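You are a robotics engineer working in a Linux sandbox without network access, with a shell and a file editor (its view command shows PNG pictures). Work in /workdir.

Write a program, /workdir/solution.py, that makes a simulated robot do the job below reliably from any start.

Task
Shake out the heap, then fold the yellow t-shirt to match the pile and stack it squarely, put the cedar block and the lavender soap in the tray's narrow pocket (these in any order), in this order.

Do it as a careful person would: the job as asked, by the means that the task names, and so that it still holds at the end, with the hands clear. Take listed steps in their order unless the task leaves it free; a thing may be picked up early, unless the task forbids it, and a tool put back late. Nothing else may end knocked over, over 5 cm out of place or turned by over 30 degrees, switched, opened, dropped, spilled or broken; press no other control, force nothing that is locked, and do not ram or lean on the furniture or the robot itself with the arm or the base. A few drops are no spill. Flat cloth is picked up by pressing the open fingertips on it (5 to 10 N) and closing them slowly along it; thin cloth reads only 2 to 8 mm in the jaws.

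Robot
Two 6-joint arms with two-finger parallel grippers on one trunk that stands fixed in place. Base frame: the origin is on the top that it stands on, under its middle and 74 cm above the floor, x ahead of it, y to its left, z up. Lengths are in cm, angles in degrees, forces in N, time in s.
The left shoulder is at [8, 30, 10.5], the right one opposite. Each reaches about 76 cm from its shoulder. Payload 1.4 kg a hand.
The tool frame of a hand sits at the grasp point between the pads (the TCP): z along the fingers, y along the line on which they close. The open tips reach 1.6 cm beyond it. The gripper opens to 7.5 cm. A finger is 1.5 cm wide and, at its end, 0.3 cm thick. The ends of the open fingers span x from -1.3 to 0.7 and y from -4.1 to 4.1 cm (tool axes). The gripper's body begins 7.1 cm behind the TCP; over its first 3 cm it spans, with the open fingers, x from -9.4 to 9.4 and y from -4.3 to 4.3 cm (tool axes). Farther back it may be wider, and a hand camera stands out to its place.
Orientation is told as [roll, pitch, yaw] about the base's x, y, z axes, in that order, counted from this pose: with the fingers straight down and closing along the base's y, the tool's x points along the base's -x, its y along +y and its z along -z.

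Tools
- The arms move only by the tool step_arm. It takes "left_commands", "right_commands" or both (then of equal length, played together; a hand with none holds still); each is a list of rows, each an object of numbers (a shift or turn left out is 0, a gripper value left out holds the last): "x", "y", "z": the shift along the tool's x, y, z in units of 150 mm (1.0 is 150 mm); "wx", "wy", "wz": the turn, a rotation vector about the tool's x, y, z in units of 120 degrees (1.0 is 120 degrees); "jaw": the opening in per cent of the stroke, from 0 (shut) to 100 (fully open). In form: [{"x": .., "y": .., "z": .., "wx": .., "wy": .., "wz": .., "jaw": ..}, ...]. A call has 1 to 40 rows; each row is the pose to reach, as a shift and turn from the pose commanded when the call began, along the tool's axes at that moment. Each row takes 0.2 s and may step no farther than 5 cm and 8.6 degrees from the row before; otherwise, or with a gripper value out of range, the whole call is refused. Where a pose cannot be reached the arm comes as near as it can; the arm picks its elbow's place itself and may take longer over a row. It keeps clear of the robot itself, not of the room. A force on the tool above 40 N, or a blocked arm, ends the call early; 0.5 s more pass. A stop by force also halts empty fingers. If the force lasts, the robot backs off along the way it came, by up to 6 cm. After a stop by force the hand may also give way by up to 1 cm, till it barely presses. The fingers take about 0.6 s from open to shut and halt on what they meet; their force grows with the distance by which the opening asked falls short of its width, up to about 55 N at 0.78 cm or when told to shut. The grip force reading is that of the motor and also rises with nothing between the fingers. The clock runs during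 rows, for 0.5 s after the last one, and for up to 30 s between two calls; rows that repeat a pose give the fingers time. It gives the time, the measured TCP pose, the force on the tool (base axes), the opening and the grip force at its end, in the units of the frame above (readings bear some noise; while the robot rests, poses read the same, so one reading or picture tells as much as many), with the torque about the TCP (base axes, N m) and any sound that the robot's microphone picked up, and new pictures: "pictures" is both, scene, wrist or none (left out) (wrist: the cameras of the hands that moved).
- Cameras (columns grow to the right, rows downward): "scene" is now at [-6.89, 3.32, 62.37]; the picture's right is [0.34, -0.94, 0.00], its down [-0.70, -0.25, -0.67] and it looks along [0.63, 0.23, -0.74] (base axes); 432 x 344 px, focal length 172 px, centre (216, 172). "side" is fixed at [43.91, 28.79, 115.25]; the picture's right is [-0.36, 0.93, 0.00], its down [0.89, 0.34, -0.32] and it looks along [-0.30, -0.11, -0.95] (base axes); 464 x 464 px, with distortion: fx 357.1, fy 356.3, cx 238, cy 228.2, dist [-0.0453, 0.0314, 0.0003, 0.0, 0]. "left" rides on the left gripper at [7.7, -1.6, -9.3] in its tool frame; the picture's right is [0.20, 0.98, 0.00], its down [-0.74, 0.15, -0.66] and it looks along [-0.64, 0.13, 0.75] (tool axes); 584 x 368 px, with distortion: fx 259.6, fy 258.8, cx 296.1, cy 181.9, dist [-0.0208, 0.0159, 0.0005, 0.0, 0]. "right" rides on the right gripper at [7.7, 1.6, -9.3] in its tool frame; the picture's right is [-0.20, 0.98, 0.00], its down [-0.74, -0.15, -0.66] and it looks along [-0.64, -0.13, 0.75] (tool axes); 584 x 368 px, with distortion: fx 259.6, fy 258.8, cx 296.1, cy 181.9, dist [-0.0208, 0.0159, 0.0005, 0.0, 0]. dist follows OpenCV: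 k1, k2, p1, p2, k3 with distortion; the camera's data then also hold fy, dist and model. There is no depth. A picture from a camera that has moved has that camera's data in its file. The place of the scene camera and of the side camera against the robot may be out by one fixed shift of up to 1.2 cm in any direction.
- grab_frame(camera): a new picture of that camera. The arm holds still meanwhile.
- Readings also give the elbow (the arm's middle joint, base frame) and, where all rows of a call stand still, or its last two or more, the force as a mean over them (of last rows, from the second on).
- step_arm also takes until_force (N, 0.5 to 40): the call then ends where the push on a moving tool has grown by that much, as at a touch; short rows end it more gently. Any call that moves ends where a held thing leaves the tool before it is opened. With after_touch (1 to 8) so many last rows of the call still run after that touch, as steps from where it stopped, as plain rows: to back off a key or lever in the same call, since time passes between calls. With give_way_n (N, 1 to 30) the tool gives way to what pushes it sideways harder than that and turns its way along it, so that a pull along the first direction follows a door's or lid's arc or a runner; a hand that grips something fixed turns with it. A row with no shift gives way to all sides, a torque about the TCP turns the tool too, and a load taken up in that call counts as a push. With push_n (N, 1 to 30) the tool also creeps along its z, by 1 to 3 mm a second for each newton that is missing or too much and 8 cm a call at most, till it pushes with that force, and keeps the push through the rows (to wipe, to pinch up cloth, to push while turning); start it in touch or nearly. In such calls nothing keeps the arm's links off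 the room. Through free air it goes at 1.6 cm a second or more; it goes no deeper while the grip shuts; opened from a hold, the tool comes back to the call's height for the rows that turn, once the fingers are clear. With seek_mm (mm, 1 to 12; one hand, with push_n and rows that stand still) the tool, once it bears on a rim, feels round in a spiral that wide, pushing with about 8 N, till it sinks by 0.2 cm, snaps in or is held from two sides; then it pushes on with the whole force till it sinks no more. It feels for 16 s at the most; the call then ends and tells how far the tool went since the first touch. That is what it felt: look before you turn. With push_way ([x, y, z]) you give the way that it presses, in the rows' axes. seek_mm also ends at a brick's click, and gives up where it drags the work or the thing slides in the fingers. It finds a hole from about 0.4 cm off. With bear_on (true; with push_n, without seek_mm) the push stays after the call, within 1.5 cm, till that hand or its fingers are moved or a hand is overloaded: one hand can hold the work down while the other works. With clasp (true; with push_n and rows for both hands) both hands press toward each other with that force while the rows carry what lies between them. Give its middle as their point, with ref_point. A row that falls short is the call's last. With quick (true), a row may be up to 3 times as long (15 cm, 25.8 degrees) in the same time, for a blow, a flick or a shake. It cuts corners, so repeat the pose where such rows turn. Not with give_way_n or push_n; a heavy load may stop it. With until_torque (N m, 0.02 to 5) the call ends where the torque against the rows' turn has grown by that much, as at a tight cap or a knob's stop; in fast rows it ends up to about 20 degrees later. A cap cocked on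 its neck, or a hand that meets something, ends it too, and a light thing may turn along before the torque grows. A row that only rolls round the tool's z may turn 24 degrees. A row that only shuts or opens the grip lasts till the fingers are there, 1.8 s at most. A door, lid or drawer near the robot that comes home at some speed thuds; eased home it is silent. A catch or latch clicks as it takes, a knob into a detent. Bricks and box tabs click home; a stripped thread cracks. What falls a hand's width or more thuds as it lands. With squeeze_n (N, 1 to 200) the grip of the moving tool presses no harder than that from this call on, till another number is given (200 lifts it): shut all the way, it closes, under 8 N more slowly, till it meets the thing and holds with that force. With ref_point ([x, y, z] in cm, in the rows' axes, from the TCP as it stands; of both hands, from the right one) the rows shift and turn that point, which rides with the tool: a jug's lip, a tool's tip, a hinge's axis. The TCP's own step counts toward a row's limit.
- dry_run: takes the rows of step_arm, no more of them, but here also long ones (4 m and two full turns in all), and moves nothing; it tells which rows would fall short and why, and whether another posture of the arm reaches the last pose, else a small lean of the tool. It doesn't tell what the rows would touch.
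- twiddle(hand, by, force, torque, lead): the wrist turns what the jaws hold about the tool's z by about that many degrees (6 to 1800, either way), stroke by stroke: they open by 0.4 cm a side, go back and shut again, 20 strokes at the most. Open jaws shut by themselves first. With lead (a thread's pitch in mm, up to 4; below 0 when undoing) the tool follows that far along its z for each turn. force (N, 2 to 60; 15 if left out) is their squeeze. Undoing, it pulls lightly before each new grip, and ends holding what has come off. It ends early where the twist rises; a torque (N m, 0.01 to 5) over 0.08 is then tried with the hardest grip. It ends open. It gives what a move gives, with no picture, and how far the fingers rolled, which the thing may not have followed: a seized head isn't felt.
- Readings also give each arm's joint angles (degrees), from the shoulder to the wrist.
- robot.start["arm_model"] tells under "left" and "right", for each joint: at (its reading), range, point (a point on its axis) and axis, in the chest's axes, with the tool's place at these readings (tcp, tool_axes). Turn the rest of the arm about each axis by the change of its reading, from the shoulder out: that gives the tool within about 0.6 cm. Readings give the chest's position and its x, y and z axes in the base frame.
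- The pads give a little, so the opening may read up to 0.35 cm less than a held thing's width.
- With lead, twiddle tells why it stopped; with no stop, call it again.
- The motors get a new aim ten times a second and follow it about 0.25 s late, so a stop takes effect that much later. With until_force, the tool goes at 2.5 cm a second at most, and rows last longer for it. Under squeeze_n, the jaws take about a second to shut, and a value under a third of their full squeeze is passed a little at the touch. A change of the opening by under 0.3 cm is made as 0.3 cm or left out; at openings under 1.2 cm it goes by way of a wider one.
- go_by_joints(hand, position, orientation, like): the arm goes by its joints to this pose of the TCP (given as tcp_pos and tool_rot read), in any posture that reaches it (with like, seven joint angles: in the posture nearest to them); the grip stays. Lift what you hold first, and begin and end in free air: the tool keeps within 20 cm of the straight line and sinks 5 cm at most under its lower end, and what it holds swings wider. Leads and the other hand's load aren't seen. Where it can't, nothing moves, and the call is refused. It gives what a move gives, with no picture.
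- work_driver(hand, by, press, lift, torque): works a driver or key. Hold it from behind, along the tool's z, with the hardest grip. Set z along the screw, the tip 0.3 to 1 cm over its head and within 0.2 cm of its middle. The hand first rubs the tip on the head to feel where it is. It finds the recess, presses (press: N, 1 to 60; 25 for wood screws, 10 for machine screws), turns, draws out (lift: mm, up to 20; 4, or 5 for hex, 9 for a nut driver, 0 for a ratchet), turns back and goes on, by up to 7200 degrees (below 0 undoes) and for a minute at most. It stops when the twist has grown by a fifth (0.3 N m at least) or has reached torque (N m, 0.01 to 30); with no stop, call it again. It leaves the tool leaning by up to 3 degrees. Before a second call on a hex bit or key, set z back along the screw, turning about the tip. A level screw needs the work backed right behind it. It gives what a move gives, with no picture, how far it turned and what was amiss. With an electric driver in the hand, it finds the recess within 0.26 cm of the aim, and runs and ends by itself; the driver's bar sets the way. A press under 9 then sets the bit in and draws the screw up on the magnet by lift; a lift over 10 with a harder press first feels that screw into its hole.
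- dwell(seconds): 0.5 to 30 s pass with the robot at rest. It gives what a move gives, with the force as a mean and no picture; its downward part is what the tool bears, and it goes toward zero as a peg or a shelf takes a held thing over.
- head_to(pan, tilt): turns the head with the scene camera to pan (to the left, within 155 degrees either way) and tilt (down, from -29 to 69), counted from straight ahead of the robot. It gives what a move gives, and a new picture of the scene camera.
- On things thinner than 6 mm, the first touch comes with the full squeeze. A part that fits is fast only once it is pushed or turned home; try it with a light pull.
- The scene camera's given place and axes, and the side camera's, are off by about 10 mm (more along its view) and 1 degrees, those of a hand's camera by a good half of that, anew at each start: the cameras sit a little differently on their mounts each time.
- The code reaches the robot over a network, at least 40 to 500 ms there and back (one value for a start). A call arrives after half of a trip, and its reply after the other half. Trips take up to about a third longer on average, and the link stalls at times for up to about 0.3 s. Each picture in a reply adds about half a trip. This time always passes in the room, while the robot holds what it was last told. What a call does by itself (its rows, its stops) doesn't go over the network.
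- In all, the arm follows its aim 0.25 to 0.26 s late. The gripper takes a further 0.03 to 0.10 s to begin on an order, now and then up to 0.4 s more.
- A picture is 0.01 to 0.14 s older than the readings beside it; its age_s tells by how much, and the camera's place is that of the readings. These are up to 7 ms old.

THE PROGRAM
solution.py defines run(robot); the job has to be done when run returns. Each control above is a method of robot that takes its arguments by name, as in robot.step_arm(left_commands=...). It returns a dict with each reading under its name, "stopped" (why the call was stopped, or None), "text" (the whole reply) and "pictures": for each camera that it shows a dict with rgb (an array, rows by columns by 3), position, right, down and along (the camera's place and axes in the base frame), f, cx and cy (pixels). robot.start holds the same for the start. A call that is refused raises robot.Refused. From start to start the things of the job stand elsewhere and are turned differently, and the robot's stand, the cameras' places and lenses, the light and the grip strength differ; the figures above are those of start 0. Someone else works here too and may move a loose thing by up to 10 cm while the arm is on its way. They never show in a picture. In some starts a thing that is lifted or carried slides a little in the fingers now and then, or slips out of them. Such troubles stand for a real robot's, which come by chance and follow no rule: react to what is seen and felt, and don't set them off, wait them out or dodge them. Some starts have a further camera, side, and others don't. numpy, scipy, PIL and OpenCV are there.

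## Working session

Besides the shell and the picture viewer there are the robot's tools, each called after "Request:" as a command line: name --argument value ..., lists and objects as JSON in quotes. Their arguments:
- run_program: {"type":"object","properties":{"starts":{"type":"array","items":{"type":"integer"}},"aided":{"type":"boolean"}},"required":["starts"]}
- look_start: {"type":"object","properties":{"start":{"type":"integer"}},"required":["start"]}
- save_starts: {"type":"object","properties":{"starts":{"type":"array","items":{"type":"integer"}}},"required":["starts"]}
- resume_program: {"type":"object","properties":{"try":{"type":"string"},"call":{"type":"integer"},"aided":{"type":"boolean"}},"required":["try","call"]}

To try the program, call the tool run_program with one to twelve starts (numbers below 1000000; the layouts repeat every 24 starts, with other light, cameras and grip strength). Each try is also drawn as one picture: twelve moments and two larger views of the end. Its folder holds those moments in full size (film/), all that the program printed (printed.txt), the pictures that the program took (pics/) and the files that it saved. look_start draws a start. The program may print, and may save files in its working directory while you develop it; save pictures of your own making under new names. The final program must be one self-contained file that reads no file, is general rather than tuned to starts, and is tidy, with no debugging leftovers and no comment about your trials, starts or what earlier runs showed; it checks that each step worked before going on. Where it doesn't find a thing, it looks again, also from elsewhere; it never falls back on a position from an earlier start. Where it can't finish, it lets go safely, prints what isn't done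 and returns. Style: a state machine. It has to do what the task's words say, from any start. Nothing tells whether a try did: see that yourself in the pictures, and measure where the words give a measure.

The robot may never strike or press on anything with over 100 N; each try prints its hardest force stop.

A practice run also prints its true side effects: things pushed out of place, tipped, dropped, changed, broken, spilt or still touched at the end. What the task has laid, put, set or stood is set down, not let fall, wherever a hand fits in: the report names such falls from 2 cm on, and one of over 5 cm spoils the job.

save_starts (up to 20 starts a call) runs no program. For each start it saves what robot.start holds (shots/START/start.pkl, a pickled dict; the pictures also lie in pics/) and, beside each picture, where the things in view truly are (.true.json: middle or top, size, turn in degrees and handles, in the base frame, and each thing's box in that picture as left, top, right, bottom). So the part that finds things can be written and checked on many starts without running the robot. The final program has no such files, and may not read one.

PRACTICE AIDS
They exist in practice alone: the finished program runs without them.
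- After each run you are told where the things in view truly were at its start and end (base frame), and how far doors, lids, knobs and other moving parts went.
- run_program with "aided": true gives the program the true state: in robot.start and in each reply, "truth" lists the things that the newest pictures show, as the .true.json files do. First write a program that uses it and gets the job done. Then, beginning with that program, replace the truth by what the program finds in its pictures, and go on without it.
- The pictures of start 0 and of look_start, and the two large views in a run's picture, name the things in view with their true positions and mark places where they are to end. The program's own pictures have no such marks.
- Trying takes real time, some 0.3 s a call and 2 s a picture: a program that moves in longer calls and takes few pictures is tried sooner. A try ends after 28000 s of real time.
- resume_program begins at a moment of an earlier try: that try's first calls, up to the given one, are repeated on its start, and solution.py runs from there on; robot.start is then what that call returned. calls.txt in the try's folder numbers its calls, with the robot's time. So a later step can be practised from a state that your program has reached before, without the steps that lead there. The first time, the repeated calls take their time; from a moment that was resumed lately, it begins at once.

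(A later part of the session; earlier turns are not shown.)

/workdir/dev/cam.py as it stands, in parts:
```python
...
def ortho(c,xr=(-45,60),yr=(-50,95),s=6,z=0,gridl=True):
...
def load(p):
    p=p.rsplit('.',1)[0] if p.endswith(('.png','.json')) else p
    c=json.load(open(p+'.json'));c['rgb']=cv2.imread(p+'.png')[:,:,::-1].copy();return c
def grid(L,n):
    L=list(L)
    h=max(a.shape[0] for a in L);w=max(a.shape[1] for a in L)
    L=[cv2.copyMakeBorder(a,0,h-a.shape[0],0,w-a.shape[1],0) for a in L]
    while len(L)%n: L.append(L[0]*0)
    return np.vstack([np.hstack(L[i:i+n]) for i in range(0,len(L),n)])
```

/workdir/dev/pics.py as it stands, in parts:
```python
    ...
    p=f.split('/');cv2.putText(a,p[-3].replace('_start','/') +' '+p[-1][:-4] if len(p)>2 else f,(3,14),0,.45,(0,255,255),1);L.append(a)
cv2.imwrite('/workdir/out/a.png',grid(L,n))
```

```bash
cd /workdir; cat > dev/shut.sh <<'E'
for d in runs/$1_start*; do echo ${d##*start} $(awk '/^\[/{for(i=1;i<=NF;i++) if($i~/^t=/){t=substr($i,3); if($3=="shut") printf "| %.1fs ", t-p; p=t; sh=($3=="shut")}} / o /{if(sh) for(i=1;i<=NF;i++) if($i=="o") printf "%s/%d ",$(i+1),$(i+2)}' $d/log.txt); grep -h '>' $d/log.txt | grep -v taken | cut -c1-150; done
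E
bash dev/shut.sh 009; cat runs/009_start277/log.txt | tail -35; cat > dev/orth.py <<'E'
import sys,glob
from cam import *
# orth.py RUN cam lastN starts...
run,c,n=sys.argv[1],sys.argv[2],int(sys.argv[3]);L=[]
for s in sys.argv[4:]:
    F=sorted(glob.glob(f'/workdir/runs/{run}_start{s}/pics/*_{c}.png'))[1:][-n:]
    row=[]
    for f in F:
        a=ortho(load(f),xr=(2,58),yr=(-30,36),s=5,gridl=False);cv2.putText(a,f'{s} {f.split("/")[-1][:3]}',(3,14),0,.5,(0,255,255),1);row.append(a)
    L+=[np.zeros((280,330,3),np.uint8)]*(n-len(row))+row
cv2.imwrite('/workdir/out/a.png',grid(L,n))
E
cd dev; python3 orth.py 009 side 4 13 37 61 85 109 133
```

```text
109 | 3.8s 0.29/58 0.51/46 | 8.2s 0.26/57 0.26/57 | 8.2s 0.66/16 0.4/9 | 13.4s 0.22/58 0.32/11
      > left hand out of reach, approached as far as the arm can: row 12 (row 12: the arm would meet the robot's body; short by 0.3 cm and 0.0 degrees
13 | 3.8s 0.29/57 0.49/58 | 3.1s 0.22/57 0.24/57 | 3.4s 0.43/58 0.22/58 | 3.4s 0.33/52 0.24/58
      > left hand out of reach, approached as far as the arm can: row 12 (row 12: the arm would meet the robot's body; short by 0.3 cm and 0.0 degrees
133 | 1.4s 0.4/21 0.53/44 | 1.4s 0.29/13 0.24/51 | 1.3s 0.0/44 0.0/42 | 1.4s 0.0/44 0.0/44
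      > left hand out of reach, approached as far as the arm can: row 6 (row 6: the arm would meet the other arm; short by 0.5 cm and 1.0 degrees)
      > right hand out of reach, approached as far as the arm can: row 2 (row 2: the arm would meet the other arm; short by 0.3 cm and 0.0 degrees)
      > right hand out of reach, approached as far as the arm can: row 1 (row 1: joint 4 at its end (1 is at the shoulder); short by 1.0 cm and 3.0 de
      > left hand out of reach, approached as far as the arm can: row 1 (row 1: joint 4 at its end (1 is at the shoulder); short by 7.0 cm and 17.0 de
      > left hand out of reach, approached as far as the arm can: row 1 (row 1: joint 4 at its end (1 is at the shoulder); short by 2.0 cm and 0.0 deg
      > right hand out of reach, approached as far as the arm can: row 1 (row 1: joint 4 at its end (1 is at the shoulder); short by 0.9 cm and 0.0 de
      > left hand out of reach, approached as far as the arm can: row 5 (row 5: joint 4 at its end (1 is at the shoulder); short by 3.1 cm and 0.0 deg
      > right hand out of reach, approached as far as the arm can: row 5 (row 5: joint 4 at its end (1 is at the shoulder); short by 2.9 cm and 0.0 de
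      > left hand out of reach, approached as far as the arm can: row 1 (row 1: joint 4 at its end (1 is at the shoulder); short by 4.4 cm and 13.0 de
      > right hand out of reach, approached as far as the arm can: row 1 (row 1: joint 4 at its end (1 is at the shoulder); short by 4.7 cm and 16.0 d
157 | 7.4s 0.39/17 0.53/42 | 2.8s 0.2/58 | 7.4s 0.42/13 0.3/53 | 2.8s 0.0/44 0.0/44
      > left hand out of reach, approached as far as the arm can: row 12 (row 12: the arm would meet the robot's body; short by 0.3 cm and 0.0 degrees
      > left hand out of reach, approached as far as the arm can: row 13 (row 13: the arm would meet the robot's body; short by 0.8 cm and 0.0 degrees
      > left hand out of reach, approached as far as the arm can: row 6 (row 6: joint 4 at its end (1 is at the shoulder); short by 2.3 cm and 0.0 deg
      > left hand out of reach, approached as far as the arm can: row 4 (row 4: joint 4 at its end (1 is at the shoulder); short by 3.8 cm and 1.0 deg
      > left hand out of reach, approached as far as the arm can: row 1 (row 1: joint 4 at its end (1 is at the shoulder); short by 1.3 cm and 0.0 deg
      > left hand out of reach, approached as far as the arm can: row 5 (row 5: joint 4 at its end (1 is at the shoulder); short by 3.0 cm and 0.0 deg
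      > right hand out of reach, approached as far as the arm can: row 5 (row 5: joint 4 at its end (1 is at the shoulder); short by 2.9 cm and 0.0 de
      > right hand out of reach, approached as far as the arm can: row 3 (row 3: joint 4 at its end (1 is at the shoulder); short by 1.2 cm and 0.0 de
181 | 8.8s 0.3/57 0.67/10 | 3.8s 0.15/58 | 4.0s 0.26/58 0.18/58 | 3.6s 0.0/44 0.0/44
      > left hand out of reach, approached as far as the arm can: row 12 (row 12: the arm would meet the robot's body; short by 0.5 cm and 0.0 degrees
      > left hand out of reach, approached as far as the arm can: row 13 (row 13: the arm would meet the robot's body; short by 0.3 cm and 0.0 degrees
      > left hand out of reach, approached as far as the arm can: row 4 (row 4: joint 4 at its end (1 is at the shoulder); short by 7.0 cm and 15.0 de
      > left hand out of reach, approached as far as the arm can: row 1 (row 1: joint 4 at its end (1 is at the shoulder); short by 1.9 cm and 1.0 deg
      > left hand out of reach, approached as far as the arm can: row 5 (row 5: joint 4 at its end (1 is at the shoulder); short by 2.8 cm and 0.0 deg
      > right hand out of reach, approached as far as the arm can: row 5 (row 5: joint 4 at its end (1 is at the shoulder); short by 1.5 cm and 0.0 de
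      > right hand out of reach, approached as far as the arm can: row 3 (row 3: joint 4 at its end (1 is at the shoulder); short by 1.1 cm and 3.0 de
205 | 1.7s 0.32/57 0.73/7 | 1.7s 0.16/42 | 1.6s 0.3/57 0.27/57 | 1.7s 0.0/42 0.0/44
      > left hand out of reach, approached as far as the arm can: row 12 (row 12: the arm would meet the robot's body; short by 0.5 cm and 0.0 degrees
      > left hand out of reach, approached as far as the arm can: row 7 (row 7: the arm can't take that pose from this posture; short by 0.5 cm and 0.
      > left hand out of reach, approached as far as the arm can: row 13 (row 13: the arm would meet the robot's body; short by 0.9 cm and 0.0 degrees
      > left hand out of reach, approached as far as the arm can: row 6 (row 6: joint 4 at its end (1 is at the shoulder); short by 4.8 cm and 0.0 deg
      > left hand out of reach, approached as far as the arm can: row 5 (row 5: joint 4 at its end (1 is at the shoulder); short by 9.0 cm and 9.0 deg
      > right hand out of reach, approached as far as the arm can: row 5 (row 5: joint 4 at its end (1 is at the shoulder); short by 2.4 cm and 1.0 de
      > left hand out of reach, approached as far as the arm can: row 1 (row 1: joint 4 at its end (1 is at the shoulder); short by 0.9 cm and 0.0 deg
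      > right hand out of reach, approached as far as the arm can: row 1 (row 1: joint 4 at its end (1 is at the shoulder); short by 0.7 cm and 0.0 de
      > left hand out of reach, approached as far as the arm can: row 5 (row 5: joint 4 at its end (1 is at the shoulder); short by 2.7 cm and 0.0 deg
      > right hand out of reach, approached as far as the arm can: row 5 (row 5: joint 4 at its end (1 is at the shoulder); short by 2.5 cm and 0.0 de
229 | 7.5s 0.36/16 0.49/58 | 3.0s 0.37/58 0.14/58 | 3.5s 0.28/58 0.29/44 | 2.9s 0.0/44 0.0/44
      > left hand out of reach, approached as far as the arm can: row 12 (row 12: the arm would meet the robot's body; short by 0.3 cm and 0.0 degrees
      > left hand out of reach, approached as far as the arm can: row 13 (row 13: the arm would meet the robot's body; short by 0.6 cm and 0.0 degrees
      > left hand out of reach, approached as far as the arm can: row 4 (row 4: joint 4 at its end (1 is at the shoulder); short by 6.7 cm and 15.0 de
      > left hand out of reach, approached as far as the arm can: row 1 (row 1: joint 4 at its end (1 is at the shoulder); short by 2.0 cm and 1.0 deg
      > left hand out of reach, approached as far as the arm can: row 5 (row 5: joint 4 at its end (1 is at the shoulder); short by 2.8 cm and 0.0 deg
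      > right hand out of reach, approached as far as the arm can: row 5 (row 5: joint 4 at its end (1 is at the shoulder); short by 1.8 cm and 0.0 de
      > left hand out of reach, approached as far as the arm can: row 4 (row 4: joint 4 at its end (1 is at the shoulder); short by 2.4 cm and 7.0 deg
      > right hand out of reach, approached as far as the arm can: row 4 (row 4: joint 4 at its end (1 is at the shoulder); short by 3.6 cm and 10.0 d
253 | 8.7s 0.32/57 0.5/57 | 8.7s 0.66/8 0.14/57 | 8.4s 0.38/6 0.43/5 | 3.5s 0.0/44 0.0/44
      > left hand out of reach, approached as far as the arm can: row 12 (row 12: the arm would meet the robot's body; short by 0.5 cm and 0.0 degrees
      > left hand out of reach, approached as far as the arm can: row 13 (row 13: the arm would meet the robot's body; short by 0.3 cm and 0.0 degrees
      > left hand out of reach, approached as far as the arm can: row 7 (row 7: joint 4 at its end (1 is at the shoulder); short by 0.4 cm and 0.0 deg
      > left hand out of reach, approached as far as the arm can: row 3 (row 3: joint 4 at its end (1 is at the shoulder); short by 2.5 cm and 0.0 deg
      > left hand out of reach, approached as far as the arm can: row 1 (row 1: joint 4 at its end (1 is at the shoulder); short by 1.3 cm and 0.0 deg
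      > left hand out of reach, approached as far as the arm can: row 5 (row 5: joint 4 at its end (1 is at the shoulder); short by 3.2 cm and 0.0 deg
      > right hand out of reach, approached as far as the arm can: row 5 (row 5: joint 4 at its end (1 is at the shoulder); short by 1.6 cm and 0.0 de
      > left hand out of reach, approached as far as the arm can: row 2 (row 2: joint 4 at its end (1 is at the shoulder); short by 4.9 cm and 1.0 deg
      > right hand out of reach, approached as far as the arm can: row 2 (row 2: joint 4 at its end (1 is at the shoulder); short by 8.3 cm and 1.0 de
277
37 | 8.4s 0.29/58 0.62/19 | 3.9s 0.22/58 0.19/58 | 1.0s 3.77/0 3.79/0 | 3.3s 0.0/44 0.0/44
      > left hand out of reach, approached as far as the arm can: row 6 (row 6: the arm would meet the other arm; short by 0.5 cm and 1.0 degrees)
      > left hand out of reach, approached as far as the arm can: row 2 (row 2: the arm would meet the other arm; short by 1.0 cm and 0.0 degrees)
      > right hand out of reach, approached as far as the arm can: row 2 (row 2: the arm would meet the other arm; short by 0.6 cm and 0.0 degrees)
      > right hand out of reach, approached as far as the arm can: row 2 (row 2: the arm would meet the other arm; short by 1.9 cm and 0.0 degrees)
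      > left hand out of reach, approached as far as the arm can: row 6 (row 6: joint 4 at its end (1 is at the shoulder); short by 0.8 cm and 0.0 deg
      > right hand out of reach, approached as far as the arm can: row 6 (row 6: joint 4 at its end (1 is at the shoulder); short by 0.7 cm and 0.0 de
      > left hand out of reach, approached as far as the arm can: row 1 (row 1: joint 4 at its end (1 is at the shoulder); short by 4.4 cm and 11.0 de
      > right hand out of reach, approached as far as the arm can: row 1 (row 1: joint 4 at its end (1 is at the shoulder); short by 4.6 cm and 16.0 d
      > left hand out of reach, approached as far as the arm can: row 1 (row 1: the arm would meet the other arm; short by 6.0 cm and 13.0 degrees)
      > left hand out of reach, approached as far as the arm can: row 1 (row 1: joint 4 at its end (1 is at the shoulder); short by 2.0 cm and 0.0 deg
      > left hand out of reach, approached as far as the arm can: row 5 (row 5: joint 4 at its end (1 is at the shoulder); short by 2.9 cm and 0.0 deg
      > right hand out of reach, approached as far as the arm can: row 5 (row 5: joint 4 at its end (1 is at the shoulder); short by 2.5 cm and 0.0 de
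      > left hand out of reach, approached as far as the arm can: row 1 (row 1: joint 4 at its end (1 is at the shoulder); short by 4.6 cm and 14.0 de
      > right hand out of reach, approached as far as the arm can: row 1 (row 1: joint 4 at its end (1 is at the shoulder); short by 5.0 cm and 16.0 d
61 | 1.7s 0.29/58 0.65/13 | 1.7s 0.23/57 0.21/57 | 1.7s 0.59/11 0.29/58 | 1.7s 0.57/43 0.38/7
      > left hand out of reach, approached as far as the arm can: row 7 (row 7: joint 4 at its end (1 is at the shoulder); short by 0.4 cm and 0.0 deg
85 | 4.1s 0.3/58 0.49/58 | 3.3s 0.19/57 0.24/57 | 3.3s 0.0/44 0.0/41 | 3.3s 0.0/44 0.0/44
      > left hand out of reach, approached as far as the arm can: row 12 (row 12: the arm would meet the robot's body; short by 0.5 cm and 0.0 degrees
      > left hand out of reach, approached as far as the arm can: row 6 (row 6: the arm would meet the other arm; short by 1.6 cm and 4.0 degrees)
      > right hand out of reach, approached as far as the arm can: row 6 (row 6: the arm would meet the other arm; short by 0.6 cm and 2.0 degrees)
      > left hand out of reach, approached as far as the arm can: row 1 (row 1: joint 4 at its end (1 is at the shoulder); short by 2.2 cm and 6.0 deg
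      > right hand out of reach, approached as far as the arm can: row 1 (row 1: joint 4 at its end (1 is at the shoulder); short by 0.8 cm and 3.0 de
      > right hand out of reach, approached as far as the arm can: row 1 (row 1: the arm would meet the other arm; short by 0.9 cm and 3.0 degrees)
      > left hand out of reach, approached as far as the arm can: row 1 (row 1: joint 4 at its end (1 is at the shoulder); short by 2.0 cm and 0.0 deg
      > right hand out of reach, approached as far as the arm can: row 1 (row 1: joint 4 at its end (1 is at the shoulder); short by 0.7 cm and 0.0 de
      > left hand out of reach, approached as far as the arm can: row 5 (row 5: joint 4 at its end (1 is at the shoulder); short by 3.0 cm and 0.0 deg
      > right hand out of reach, approached as far as the arm can: row 5 (row 5: joint 4 at its end (1 is at the shoulder); short by 2.8 cm and 0.0 de
      > left hand out of reach, approached as far as the arm can: row 1 (row 1: joint 4 at its end (1 is at the shoulder); short by 4.7 cm and 13.0 de
      > right hand out of reach, approached as far as the arm can: row 1 (row 1: joint 4 at its end (1 is at the shoulder); short by 4.8 cm and 16.0 d
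yaw offset -90
24 ..............
20 ..............
16 BB............
12 BBB...BBB.B...
8 .....BBBB.B...
4 ..............
yaw offset -45
24 ..............
20 ..............
16 B.............
12 BBB..BB.......
8 BBB..BBBB.....
4 .BB.BBBBB.....
yaw offset 0
24 ..............
20 BB............
16 BBB...........
12 BBB...........
8 BBBBBBBB......
4 BBBBBBBBB.....
yaw offset 45
24 ..............
20 ..............
16 ..............
12 B.............
8 BBB..BBBB.....
4 BBB.BBBBB.....
yaw offset 90
24 ..............
20 ..............
16 BB............
12 BBB...........
8 BBBB..B.......
4 BBBB.BBBB.....
```

View /workdir/out/a.png

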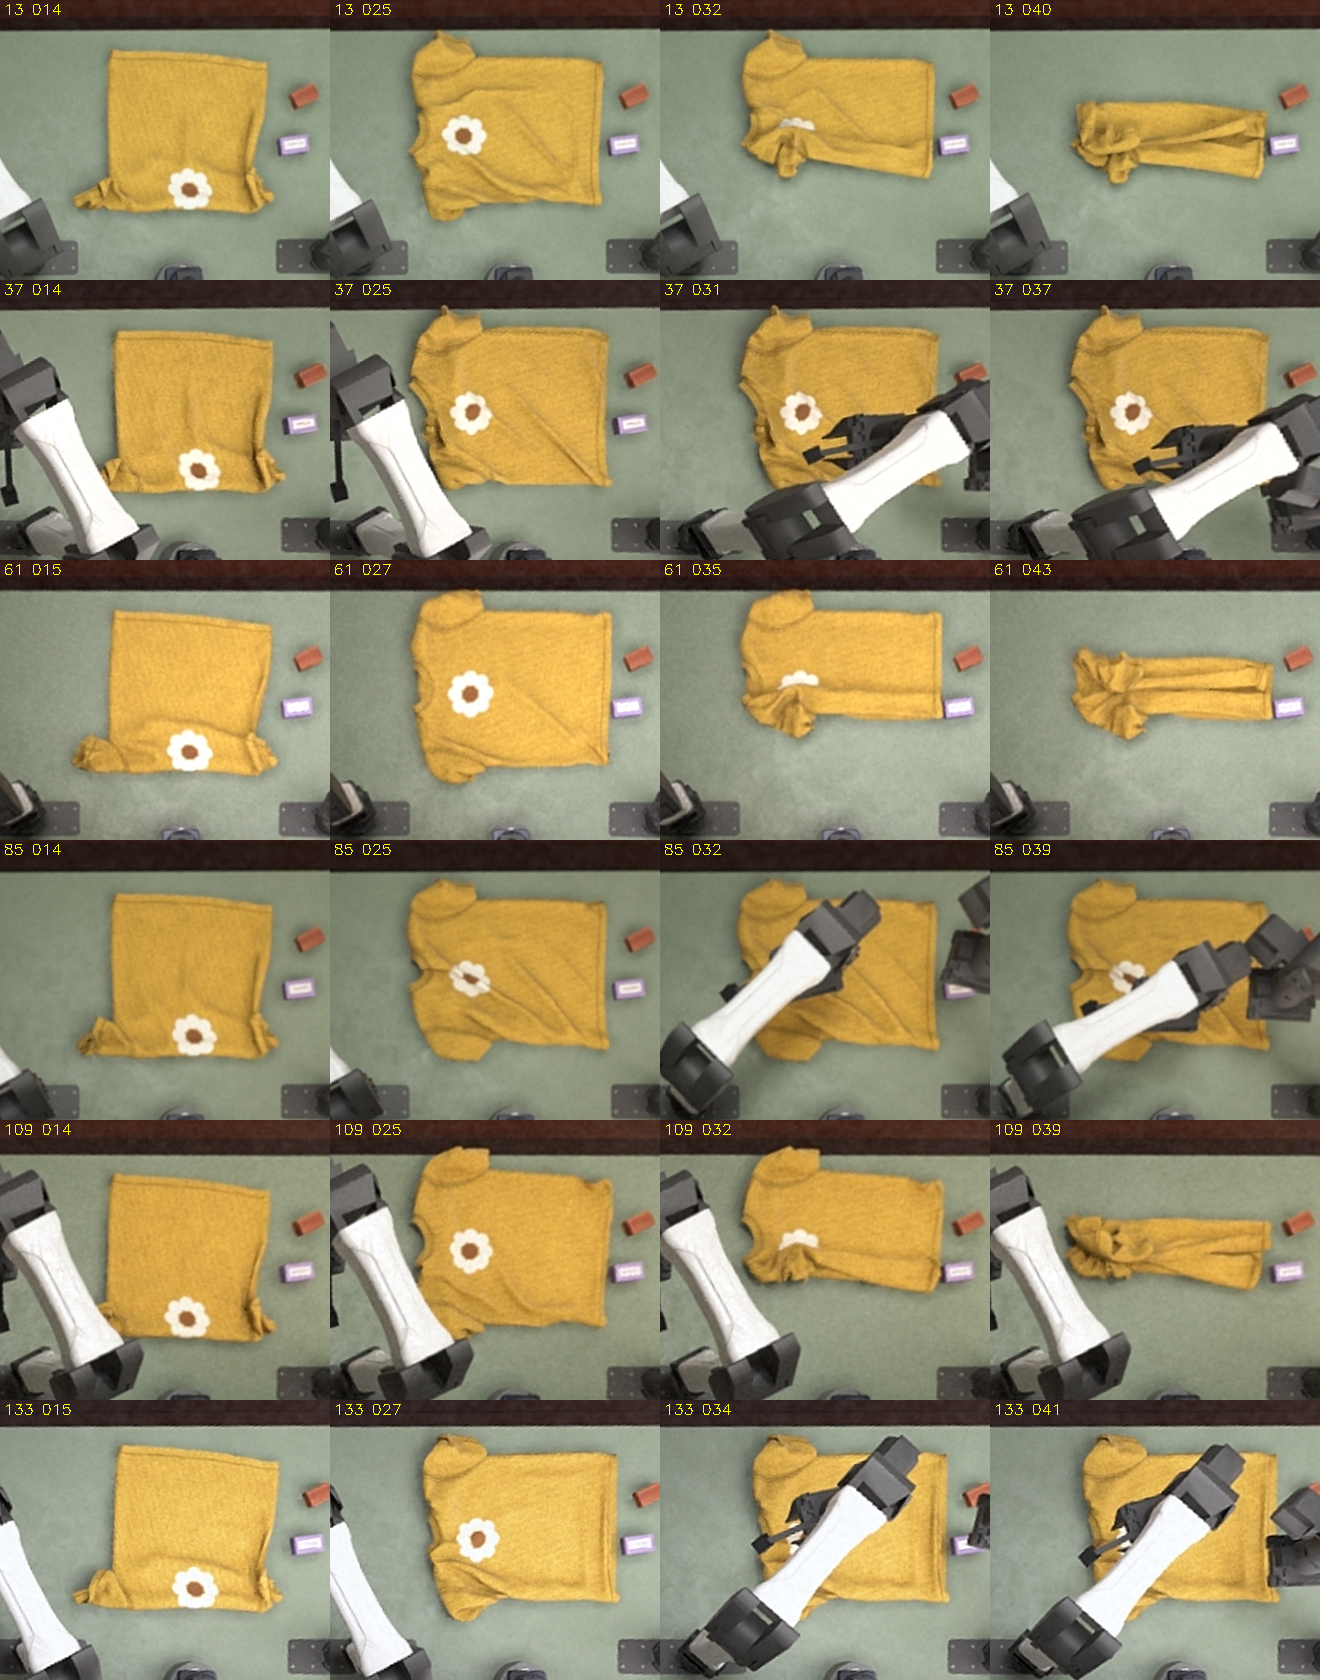

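```bash
cd /workdir; ls dev runs | head -120; wc -l dev/*.py solution.py
```

```text
dev:
__pycache__
cam.py
kin.py
lib.py
mock.py
mot.py
orth.py
ov.py
pics.py
shut.sh

runs:
003_start2
004_start0
005_start0
005_start2
005_start4
006_start100
006_start124
006_start28
006_start4
006_start52
006_start76
007_start100
007_start124
007_start28
007_start4
007_start52
007_start76
008_start109
008_start13
008_start133
008_start157
008_start181
008_start37
008_start61
008_start85
009_start109
009_start13
009_start133
009_start157
009_start181
009_start205
009_start229
009_start253
009_start277
009_start37
009_start61
009_start85
   31 dev/cam.py
   64 dev/kin.py
   90 dev/lib.py
   45 dev/mock.py
   69 dev/mot.py
   11 dev/orth.py
   18 dev/ov.py
    8 dev/pics.py
   80 solution.py
  416 total
```

```bash
cd /workdir; cat dev/cam.py dev/kin.py dev/lib.py dev/mot.py
```

```text
import numpy as np, cv2, json, pickle
def project(c,P):
    P=np.asarray(P,float)-np.asarray(c['position'])
    x=P@np.asarray(c['right']);y=P@np.asarray(c['down']);z=P@np.asarray(c['along'])
    z=np.where(z<1e-3,np.nan,z)
    x=x/z;y=y/z
    if 'dist' in c:
        k1,k2,p1,p2,k3=c['dist'];r2=x*x+y*y;g=1+k1*r2+k2*r2*r2+k3*r2**3
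        x,y=x*g+2*p1*x*y+p2*(r2+2*x*x),y*g+p1*(r2+2*y*y)+2*p2*x*y
    return np.stack([c['f']*x+c['cx'],c.get('fy',c['f'])*y+c['cy']],-1)
def ortho(c,xr=(-45,60),yr=(-50,95),s=6,z=0,gridl=True):
    xs=np.arange(xr[1],xr[0],-1/s);ys=np.arange(yr[1],yr[0],-1/s)
    X,Y=np.meshgrid(xs,ys,indexing='ij')
    uv=np.nan_to_num(project(c,np.stack([X,Y,X*0+z],-1)),nan=-10).astype(np.float32)
    im=cv2.remap(np.ascontiguousarray(c['rgb'][:,:,::-1]),uv[...,0],uv[...,1],cv2.INTER_CUBIC)
    if gridl:
        for x in range(-100,100,10):
            for y in range(-100,100,10):
                p=(int((yr[1]-y)*s),int((xr[1]-x)*s)); cv2.drawMarker(im,p,(255,255,0),0,5)
        for x in range(-100,100,10): cv2.putText(im,str(x),(0,int((xr[1]-x)*s)),0,.4,(255,255,0))
        for y in range(-100,100,10): cv2.putText(im,str(y),(int((yr[1]-y)*s),10),0,.4,(255,255,0))
    return im
def load(p):
    p=p.rsplit('.',1)[0] if p.endswith(('.png','.json')) else p
    c=json.load(open(p+'.json'));c['rgb']=cv2.imread(p+'.png')[:,:,::-1].copy();return c
def grid(L,n):
    L=list(L)
    h=max(a.shape[0] for a in L);w=max(a.shape[1] for a in L)
    L=[cv2.copyMakeBorder(a,0,h-a.shape[0],0,w-a.shape[1],0) for a in L]
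    while len(L)%n: L.append(L[0]*0)
    return np.vstack([np.hstack(L[i:i+n]) for i in range(0,len(L),n)])
import numpy as np, pickle
from scipy.spatial.transform import Rotation as Rot
R0=np.diag([-1.,1,-1])
def rpy(r,p,y): return Rot.from_euler('xyz',[r,p,y],degrees=True).as_matrix()@R0
def torpy(R): return Rot.from_matrix(R@R0).as_euler('xyz',degrees=True)
IDX=[0,1,3,4,5,6]
class Arm:
    def __init__(s,m,chest=(0,0,10.5)):
        s.q0=np.array(m['at'])[IDX];s.rng=np.array(m['range'])[IDX]
        s.pt=np.array(m['point'])[IDX]+chest;a=np.array(m['axis'])[IDX];s.ax=a/np.linalg.norm(a,axis=1)[:,None]
        s.tcp=np.array(m['tcp'])+chest;u,_,v=np.linalg.svd(np.array(m['tool_axes']).T);s.R=u@v
    def fk(s,q):
        R=np.eye(3);t=np.zeros(3);P=[];A=[]
        for i in range(6):
            P.append(R@s.pt[i]+t);A.append(R@s.ax[i])
            Ri=Rot.from_rotvec(s.ax[i]*np.radians(q[i]-s.q0[i])).as_matrix()
            t=t+R@(s.pt[i]-Ri@s.pt[i]);R=R@Ri
        return R@s.tcp+t,R@s.R,np.array(P),np.array(A)
    def ik(s,p,R,q=None,n=60,m=1.0):
        q=s.q0.copy() if q is None else np.array(q,float)
        for _ in range(n):
            t,Rc,P,A=s.fk(q)
            e=np.r_[p-t,20*Rot.from_matrix(R@Rc.T).as_rotvec()]
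            if np.linalg.norm(e)<.02: break
            J=np.vstack([np.cross(A,t-P).T,20*A.T])
            d=J.T@np.linalg.solve(J@J.T+2*np.eye(6),e)
            d*=min(1,.4/np.abs(d).max())
            q=np.clip(q+np.degrees(d),s.rng[:,0]+m,s.rng[:,1]-m)
        return q,np.linalg.norm(e)
s0=pickle.load(open('/workdir/shots/0/start.pkl','rb'))
ARM={h:Arm(s0['arm_model'][h]) for h in('left','right')}
LO=np.array([-148,-88,2,-88,2,-118.]);HI=np.array([173,118,175,88,178,118.])
def cik(h,p,R):
    '''closed form; joint angles as read, or None'''
    sg=1 if h=='left' else -1
    W=np.asarray(p,float)-4.4*R[:,0]-16.63*R[:,2]-[6,30*sg,10.5]
    a=np.arctan2(W[1],W[0]);e=np.array([np.cos(a),np.sin(a),0]);n=np.array([-e[1],e[0],0])
    z=R[:,2];s=np.arctan2(z@e,z[2]);s=s+2*np.pi if s<-np.pi/2 else s
    d=np.array([np.sin(s),np.cos(s)]);w=np.array([W@e-2,W[2]])-7.4*d
    c=(w@w-26.4**2-25.22**2)/(2*26.4*25.22)
    if abs(c)>1: return None
    b=np.arccos(c);q2=np.arctan2(w[0],w[1])-np.arctan2(25.22*np.sin(b),26.4+25.22*c)
    x0=e*np.cos(s)-np.array([0,0,np.sin(s)])
    roll=np.arctan2(R[:,0]@np.cross(z,x0),R[:,0]@x0)
    q=np.degrees([-sg*a,q2,b,s-q2-b,np.pi/2+sg*np.arcsin(z@n),-sg*roll])
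    return q+[0,0,13.77,-13.77,0,0]
def margin(h,p,R):
    q=cik(h,p,R)
    return -99 if q is None else min((q-LO).min(),(HI-q).min(),q[2]-24)
def lean(h,p,R,t):
    d=np.asarray(p,float)[:2]-[6,30 if h=='left' else -30];d/=np.linalg.norm(d)
    return Rot.from_rotvec(np.radians(t)*np.array([d[1],-d[0],0])).as_matrix()@R
def easy(h,p,R,m=4):
    for t in range(0,130,2):
        if margin(h,p,lean(h,p,R,t))>=m: return lean(h,p,R,t)
    return R
if __name__=='__main__':
    a=ARM['left']
    print(a.fk([29.5,7.5,87.0,85.6,89.7,29.3])[0])
    # reach map in the arm's plane: radial distance r from (6,30), z, pitch
    for pitch in (0,-20,-45,-70,-90,-110):
        print('pitch',pitch)
        for z in (0,10,20,30,40,50,60,70):
            print('%3d'%z,''.join('#' if a.ik(np.array([6+r,30,z]),rpy(0,pitch,0))[1]<.1 else '.' for r in range(0,80,4)))
import numpy as np, time, os, json, pickle
from scipy.spatial.transform import Rotation as Rot
from kin import rpy, torpy, Arm, cik, easy, margin, lean
np.set_printoptions(precision=1,suppress=True,linewidth=200)
HANDS=('left','right')
SH={'left':np.array([6.,30]),'right':np.array([6.,-30])}
def A(*a): return np.array(a,float)
def radial(h,p): d=np.asarray(p)[:2]-SH[h]; return np.degrees(np.arctan2(d[1],d[0]))
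import traceback,builtins
def print(*a): 
    with open('log.txt','a') as f: builtins.print(*a,file=f)
def safe(f):
    def g(robot):
        try: f(robot)
        except Exception as e: print(traceback.format_exc()); builtins.print('EXC',repr(e)[:200])
    return g
def variant(): return int(os.getcwd().split('start')[-1].split('_')[0])//24
class Bot:
    def __init__(s,robot,cmd=None):
        s.r=robot; s.last=robot.start; s.t0=time.time(); s.n=0
        s.cmd={h:s.pose(h) for h in HANDS}
        if cmd: s.cmd={h:(np.array(cmd[h][0]),np.array(cmd[h][1])) for h in HANDS}
        s.truth={}; s.take(robot.start); s.log=[]
    def pose(s,h): return np.array(s.last[h+'_tcp_pos']),rpy(*s.last[h+'_tool_rot'])
    def take(s,r):
        for t in r.get('truth') or []: s.truth.setdefault(t['name'],t); s.truth[t['name']]=t if t['name']!='folded t-shirt' or t['centre'][2]>2.5 else s.truth[t['name']]
    def call(s,name,note='',**k):
        r=getattr(s.r,name)(**k); s.n+=1
        if 'left_tcp_pos' in r: s.last=r
        s.take(r); L=s.last
        print(f"[{s.n}] {name} {note} t={L['time_s']} real={time.time()-s.t0:.0f}", 'STOP:'+str(r['stopped']) if r.get('stopped') else '')
        for h in HANDS:
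            if k.get(h+'_commands') or k.get('hand')==h:
                print('     ',h[0],L[h+'_tcp_pos'],L[h+'_tool_rot'],'F',L[h+'_contact_force'],'o',L[h+'_opening'],L[h+'_finger_force'],'cmd',s.cmd[h][0])
        known=('time_s','left','right','chest','head')
        for l in r['text'].split('\n'):
            if l and (not l.startswith(known) or ' hand ' in l): print('      >',l[:300])
        if r.get('pictures') and r.get('truth'):
            for t in r['truth']:
                if t['name']=='yellow t-shirt': print('      shirt',t.get('own_corners'),'neck',t.get('neck'),'open',t.get('lies_open'),'top',t.get('top_z'))
        s.log.append({h:[s.cmd[h][0].tolist(),s.cmd[h][1].tolist()] for h in HANDS}); json.dump(s.log,open('cmd.json','w'))
        return r
    def joints(s,h,p,R,**k):
        s.cmd[h]=(np.array(p,float),R)
        return s.call('go_by_joints',hand=h,position=[float(x) for x in p],orientation=[float(x) for x in torpy(R)],**k)
    def path(s,h,way,step=4.9,turn=8.4):
        """way: list of (p,R[,n]) -> list of poses"""
        p0,R0=s.cmd[h]; out=[]
        for w in way:
            p=p0 if w[0] is None else np.array(w[0],float); R=easy(h,p,R0 if w[1] is None else w[1])
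            v=Rot.from_matrix(R0.T@R).as_rotvec()
            n=max(1,int(np.ceil(max(np.linalg.norm(p-p0)/step,np.degrees(np.linalg.norm(v))/turn))),w[2] if len(w)>2 else 1)
            out+=[(p0+(p-p0)*i/n,R0@Rot.from_rotvec(v*i/n).as_matrix()) for i in range(1,n+1)]
            p0,R0=p,R
        return out
    def play(s,paths,jaw={},note='',pictures=None,**k):
        n=max(len(v) for v in paths.values())
        paths={h:v+[v[-1]]*(n-len(v)) for h,v in paths.items()}
        for a in range(0,n,40):
            args=dict(k)
            for h,v in paths.items():
                p0,R0=s.cmd[h]; rows=[]
                for i,(p,R) in enumerate(v[a:a+40]):
                    d=R0.T@(p-p0)/15; w=np.degrees(Rot.from_matrix(R0.T@R).as_rotvec())/120
                    row=dict(zip(('x','y','z','wx','wy','wz'),map(float,np.r_[d,w])))
                    if h in jaw:
                        j=jaw[h][min(a+i,len(jaw[h])-1)] if np.ndim(jaw[h]) else jaw[h]
                        if j is not None: row['jaw']=float(j)
                    rows.append(row)
                args[h+'_commands']=rows; s.cmd[h]=v[a:a+40][-1]
            if pictures and a+40>=n: args['pictures']=pictures
            r=s.call('step_arm',note,**args)
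            if r.get('stopped'):
                for h in paths: s.cmd[h]=s.pose(h)
                break
        return r
    def move(s,h,*way,step=4.9,turn=8.4,jaw=None,**k):
        return s.play({h:s.path(h,way,step,turn)},{h:jaw} if jaw is not None else {},**k)
    def move2(s,wl,wr,step=4.9,turn=8.4,jaw=None,**k):
        pl=[];pr=[];keep=dict(s.cmd)
        for a,b in zip(wl,wr):
            n=max(len(s.path('left',[a],step,turn)),len(s.path('right',[b],step,turn)))
            pl+=s.path('left',[(a[0],a[1],n)],step,turn);pr+=s.path('right',[(b[0],b[1],n)],step,turn)
            s.cmd={'left':pl[-1],'right':pr[-1]}
        s.cmd=keep
        return s.play({'left':pl,'right':pr},{h:jaw for h in HANDS} if jaw is not None else {},**k)
    def grab(s,c): return s.call('grab_frame',c,camera=c)['pictures'][c]
    def head(s,p,t): return s.call('head_to',pan=p,tilt=t)['pictures']['scene']
    @property
    def shirt(s): return s.truth['yellow t-shirt']
from lib import *
import kin
DOWN=np.diag([-1.,1,-1])
def unit(v): v=np.asarray(v,float); return v/np.linalg.norm(v)
def ang(v): return np.degrees(np.arctan2(v[1],v[0]))
def dirn(a): return np.array([np.cos(np.radians(a)),np.sin(np.radians(a))])
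def margins(h,p,R):
    sg=1 if h=='left' else -1
    W=p-4.4*R[...,0]-16.63*R[...,2]-[6,30*sg,10.5]
    a=np.arctan2(W[...,1],W[...,0]);ca,sa=np.cos(a),np.sin(a);z=R[...,2];x=R[...,0]
    s=np.arctan2(z[...,0]*ca+z[...,1]*sa,z[...,2]);s=np.where(s<-np.pi/2,s+2*np.pi,s)
    u=np.hypot(W[...,0],W[...,1])-2-7.4*np.sin(s);v=W[...,2]-7.4*np.cos(s)
    c=(u*u+v*v-26.4**2-25.22**2)/(2*26.4*25.22);b=np.arccos(np.clip(c,-1,1))
    q2=np.arctan2(u,v)-np.arctan2(25.22*np.sin(b),26.4+25.22*np.cos(b))
    x0=np.stack([ca*np.cos(s),sa*np.cos(s),-np.sin(s)],-1)
    roll=np.arctan2((x*np.cross(z,x0)).sum(-1),(x*x0).sum(-1))
    q=np.degrees(np.stack([-sg*a,q2,b,s-q2-b,np.pi/2+sg*np.arcsin(np.clip(z[...,1]*ca-z[...,0]*sa,-1,1)),roll],-1))+[0,0,13.77,-13.77,0,0]
    return np.minimum((q-[-148,-88,24,-88,2,-118]).min(-1),([173,118,175,88,178,118]-q).min(-1))
LEANS=np.arange(0,126,2.)
def frames(h,P):
    """rows x,y,z,yaw,lean -> rotation matrices, leaning outward as far as reach needs"""
    d=P[:,:2]-SH[h];d/=np.linalg.norm(d,axis=1)[:,None];ax=np.c_[d[:,1],-d[:,0],0*d[:,0]]
    base=Rot.from_euler('z',P[:,3],degrees=True).as_matrix()@DOWN
    t=P[:,4,None]+LEANS
    R=Rot.from_rotvec((ax[:,None]*np.radians(t)[...,None]).reshape(-1,3)).as_matrix().reshape(len(P),-1,3,3)@base[:,None]
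    m=margins(h,P[:,None,:3],R)-3
    k=np.where((m>=0).any(1),(m>=0).argmax(1),m.argmax(1));i=np.arange(len(P));j=np.maximum(k-1,0)
    f=np.where((k>0)&(m[i,k]>=0),np.clip(m[i,k]/(m[i,k]-m[i,j]+1e-9),0,1),0)
    return Rot.from_rotvec(ax*np.radians(t[i,k]-2*f)[:,None]).as_matrix()@base
class Bot2(Bot):
    def __init__(s,robot):
        super().__init__(robot); s.at={}
    def home(s,h,w):
        w=np.r_[w,0][:5]; s.joints(h,w[:3],frames(h,w[None])[0]); s.at[h]=w
    def rows(s,way,step=4.9,turn=8.4):
        way={h:[s.at[h]]+[np.r_[w,0][:5] for w in v] for h,v in way.items()}
        n=len(next(iter(way.values())));D={h:[] for h in way};ends=[]
        for i in range(1,n):
            m=int(max(max(np.linalg.norm(v[i][:3]-v[i-1][:3])/.35,np.abs(v[i][3:]-v[i-1][3:]).max()/1.5) for v in way.values()))+1
            for h,v in way.items(): D[h]+=list(np.linspace(v[i-1],v[i],m+1)[1:])
            ends.append(len(D[h])-1)
        D={h:np.array(v) for h,v in D.items()};F={h:frames(h,v) for h,v in D.items()}
        out={h:[] for h in way};cur={h:s.cmd[h] for h in way};i=0;N=ends[-1]+1
        while i<N:
            ok=np.ones(N-i,bool)
            for h in way:
                ok&=np.linalg.norm(D[h][i:,:3]-cur[h][0],axis=1)<=step
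                ok&=(np.einsum('ij,nij->n',cur[h][1],F[h][i:])-1)/2>=np.cos(np.radians(turn))
            j=N-1 if ok.all() else i+ok.argmin()-1
            if j<i:
                for h in way:
                    v=Rot.from_matrix(cur[h][1].T@F[h][i]).as_rotvec();d=D[h][i,:3]-cur[h][0]
                    f=min(1,.95*np.radians(turn)/(np.linalg.norm(v)+1e-9),.95*step/(np.linalg.norm(d)+1e-9))
                    cur[h]=(cur[h][0]+f*d,cur[h][1]@Rot.from_rotvec(f*v).as_matrix());out[h].append(cur[h])
                continue
            j=min([j]+[e for e in ends if e>=i]) if s.corners else j
            for h in way: cur[h]=(D[h][j,:3],F[h][j]);out[h].append(cur[h])
            i=j+1
        for h in way: s.at[h]=way[h][-1]
        return out
    corners=True
    def go(s,way,step=4.9,turn=8.4,jaw=None,pre=0,post=0,**k):
        if k.get('quick'): step,turn=max(step,9),max(turn,18)
        P=s.rows(way,step,turn)
        wig=lambda c,i:(c[0]+[0,0,.06*(i%2)],c[1])
        P={h:[wig(s.cmd[h],pre-i) for i in range(pre)]+v+[wig(v[-1],post-1-i) for i in range(post)] for h,v in P.items()}
        return s.play(P,{} if jaw is None else {h:jaw for h in way},**k)
def fit_yaw(h,g,close,want=0):
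    rad=radial(h,g)+want; return (ang(close)+90-rad+90)%180-90+rad
```

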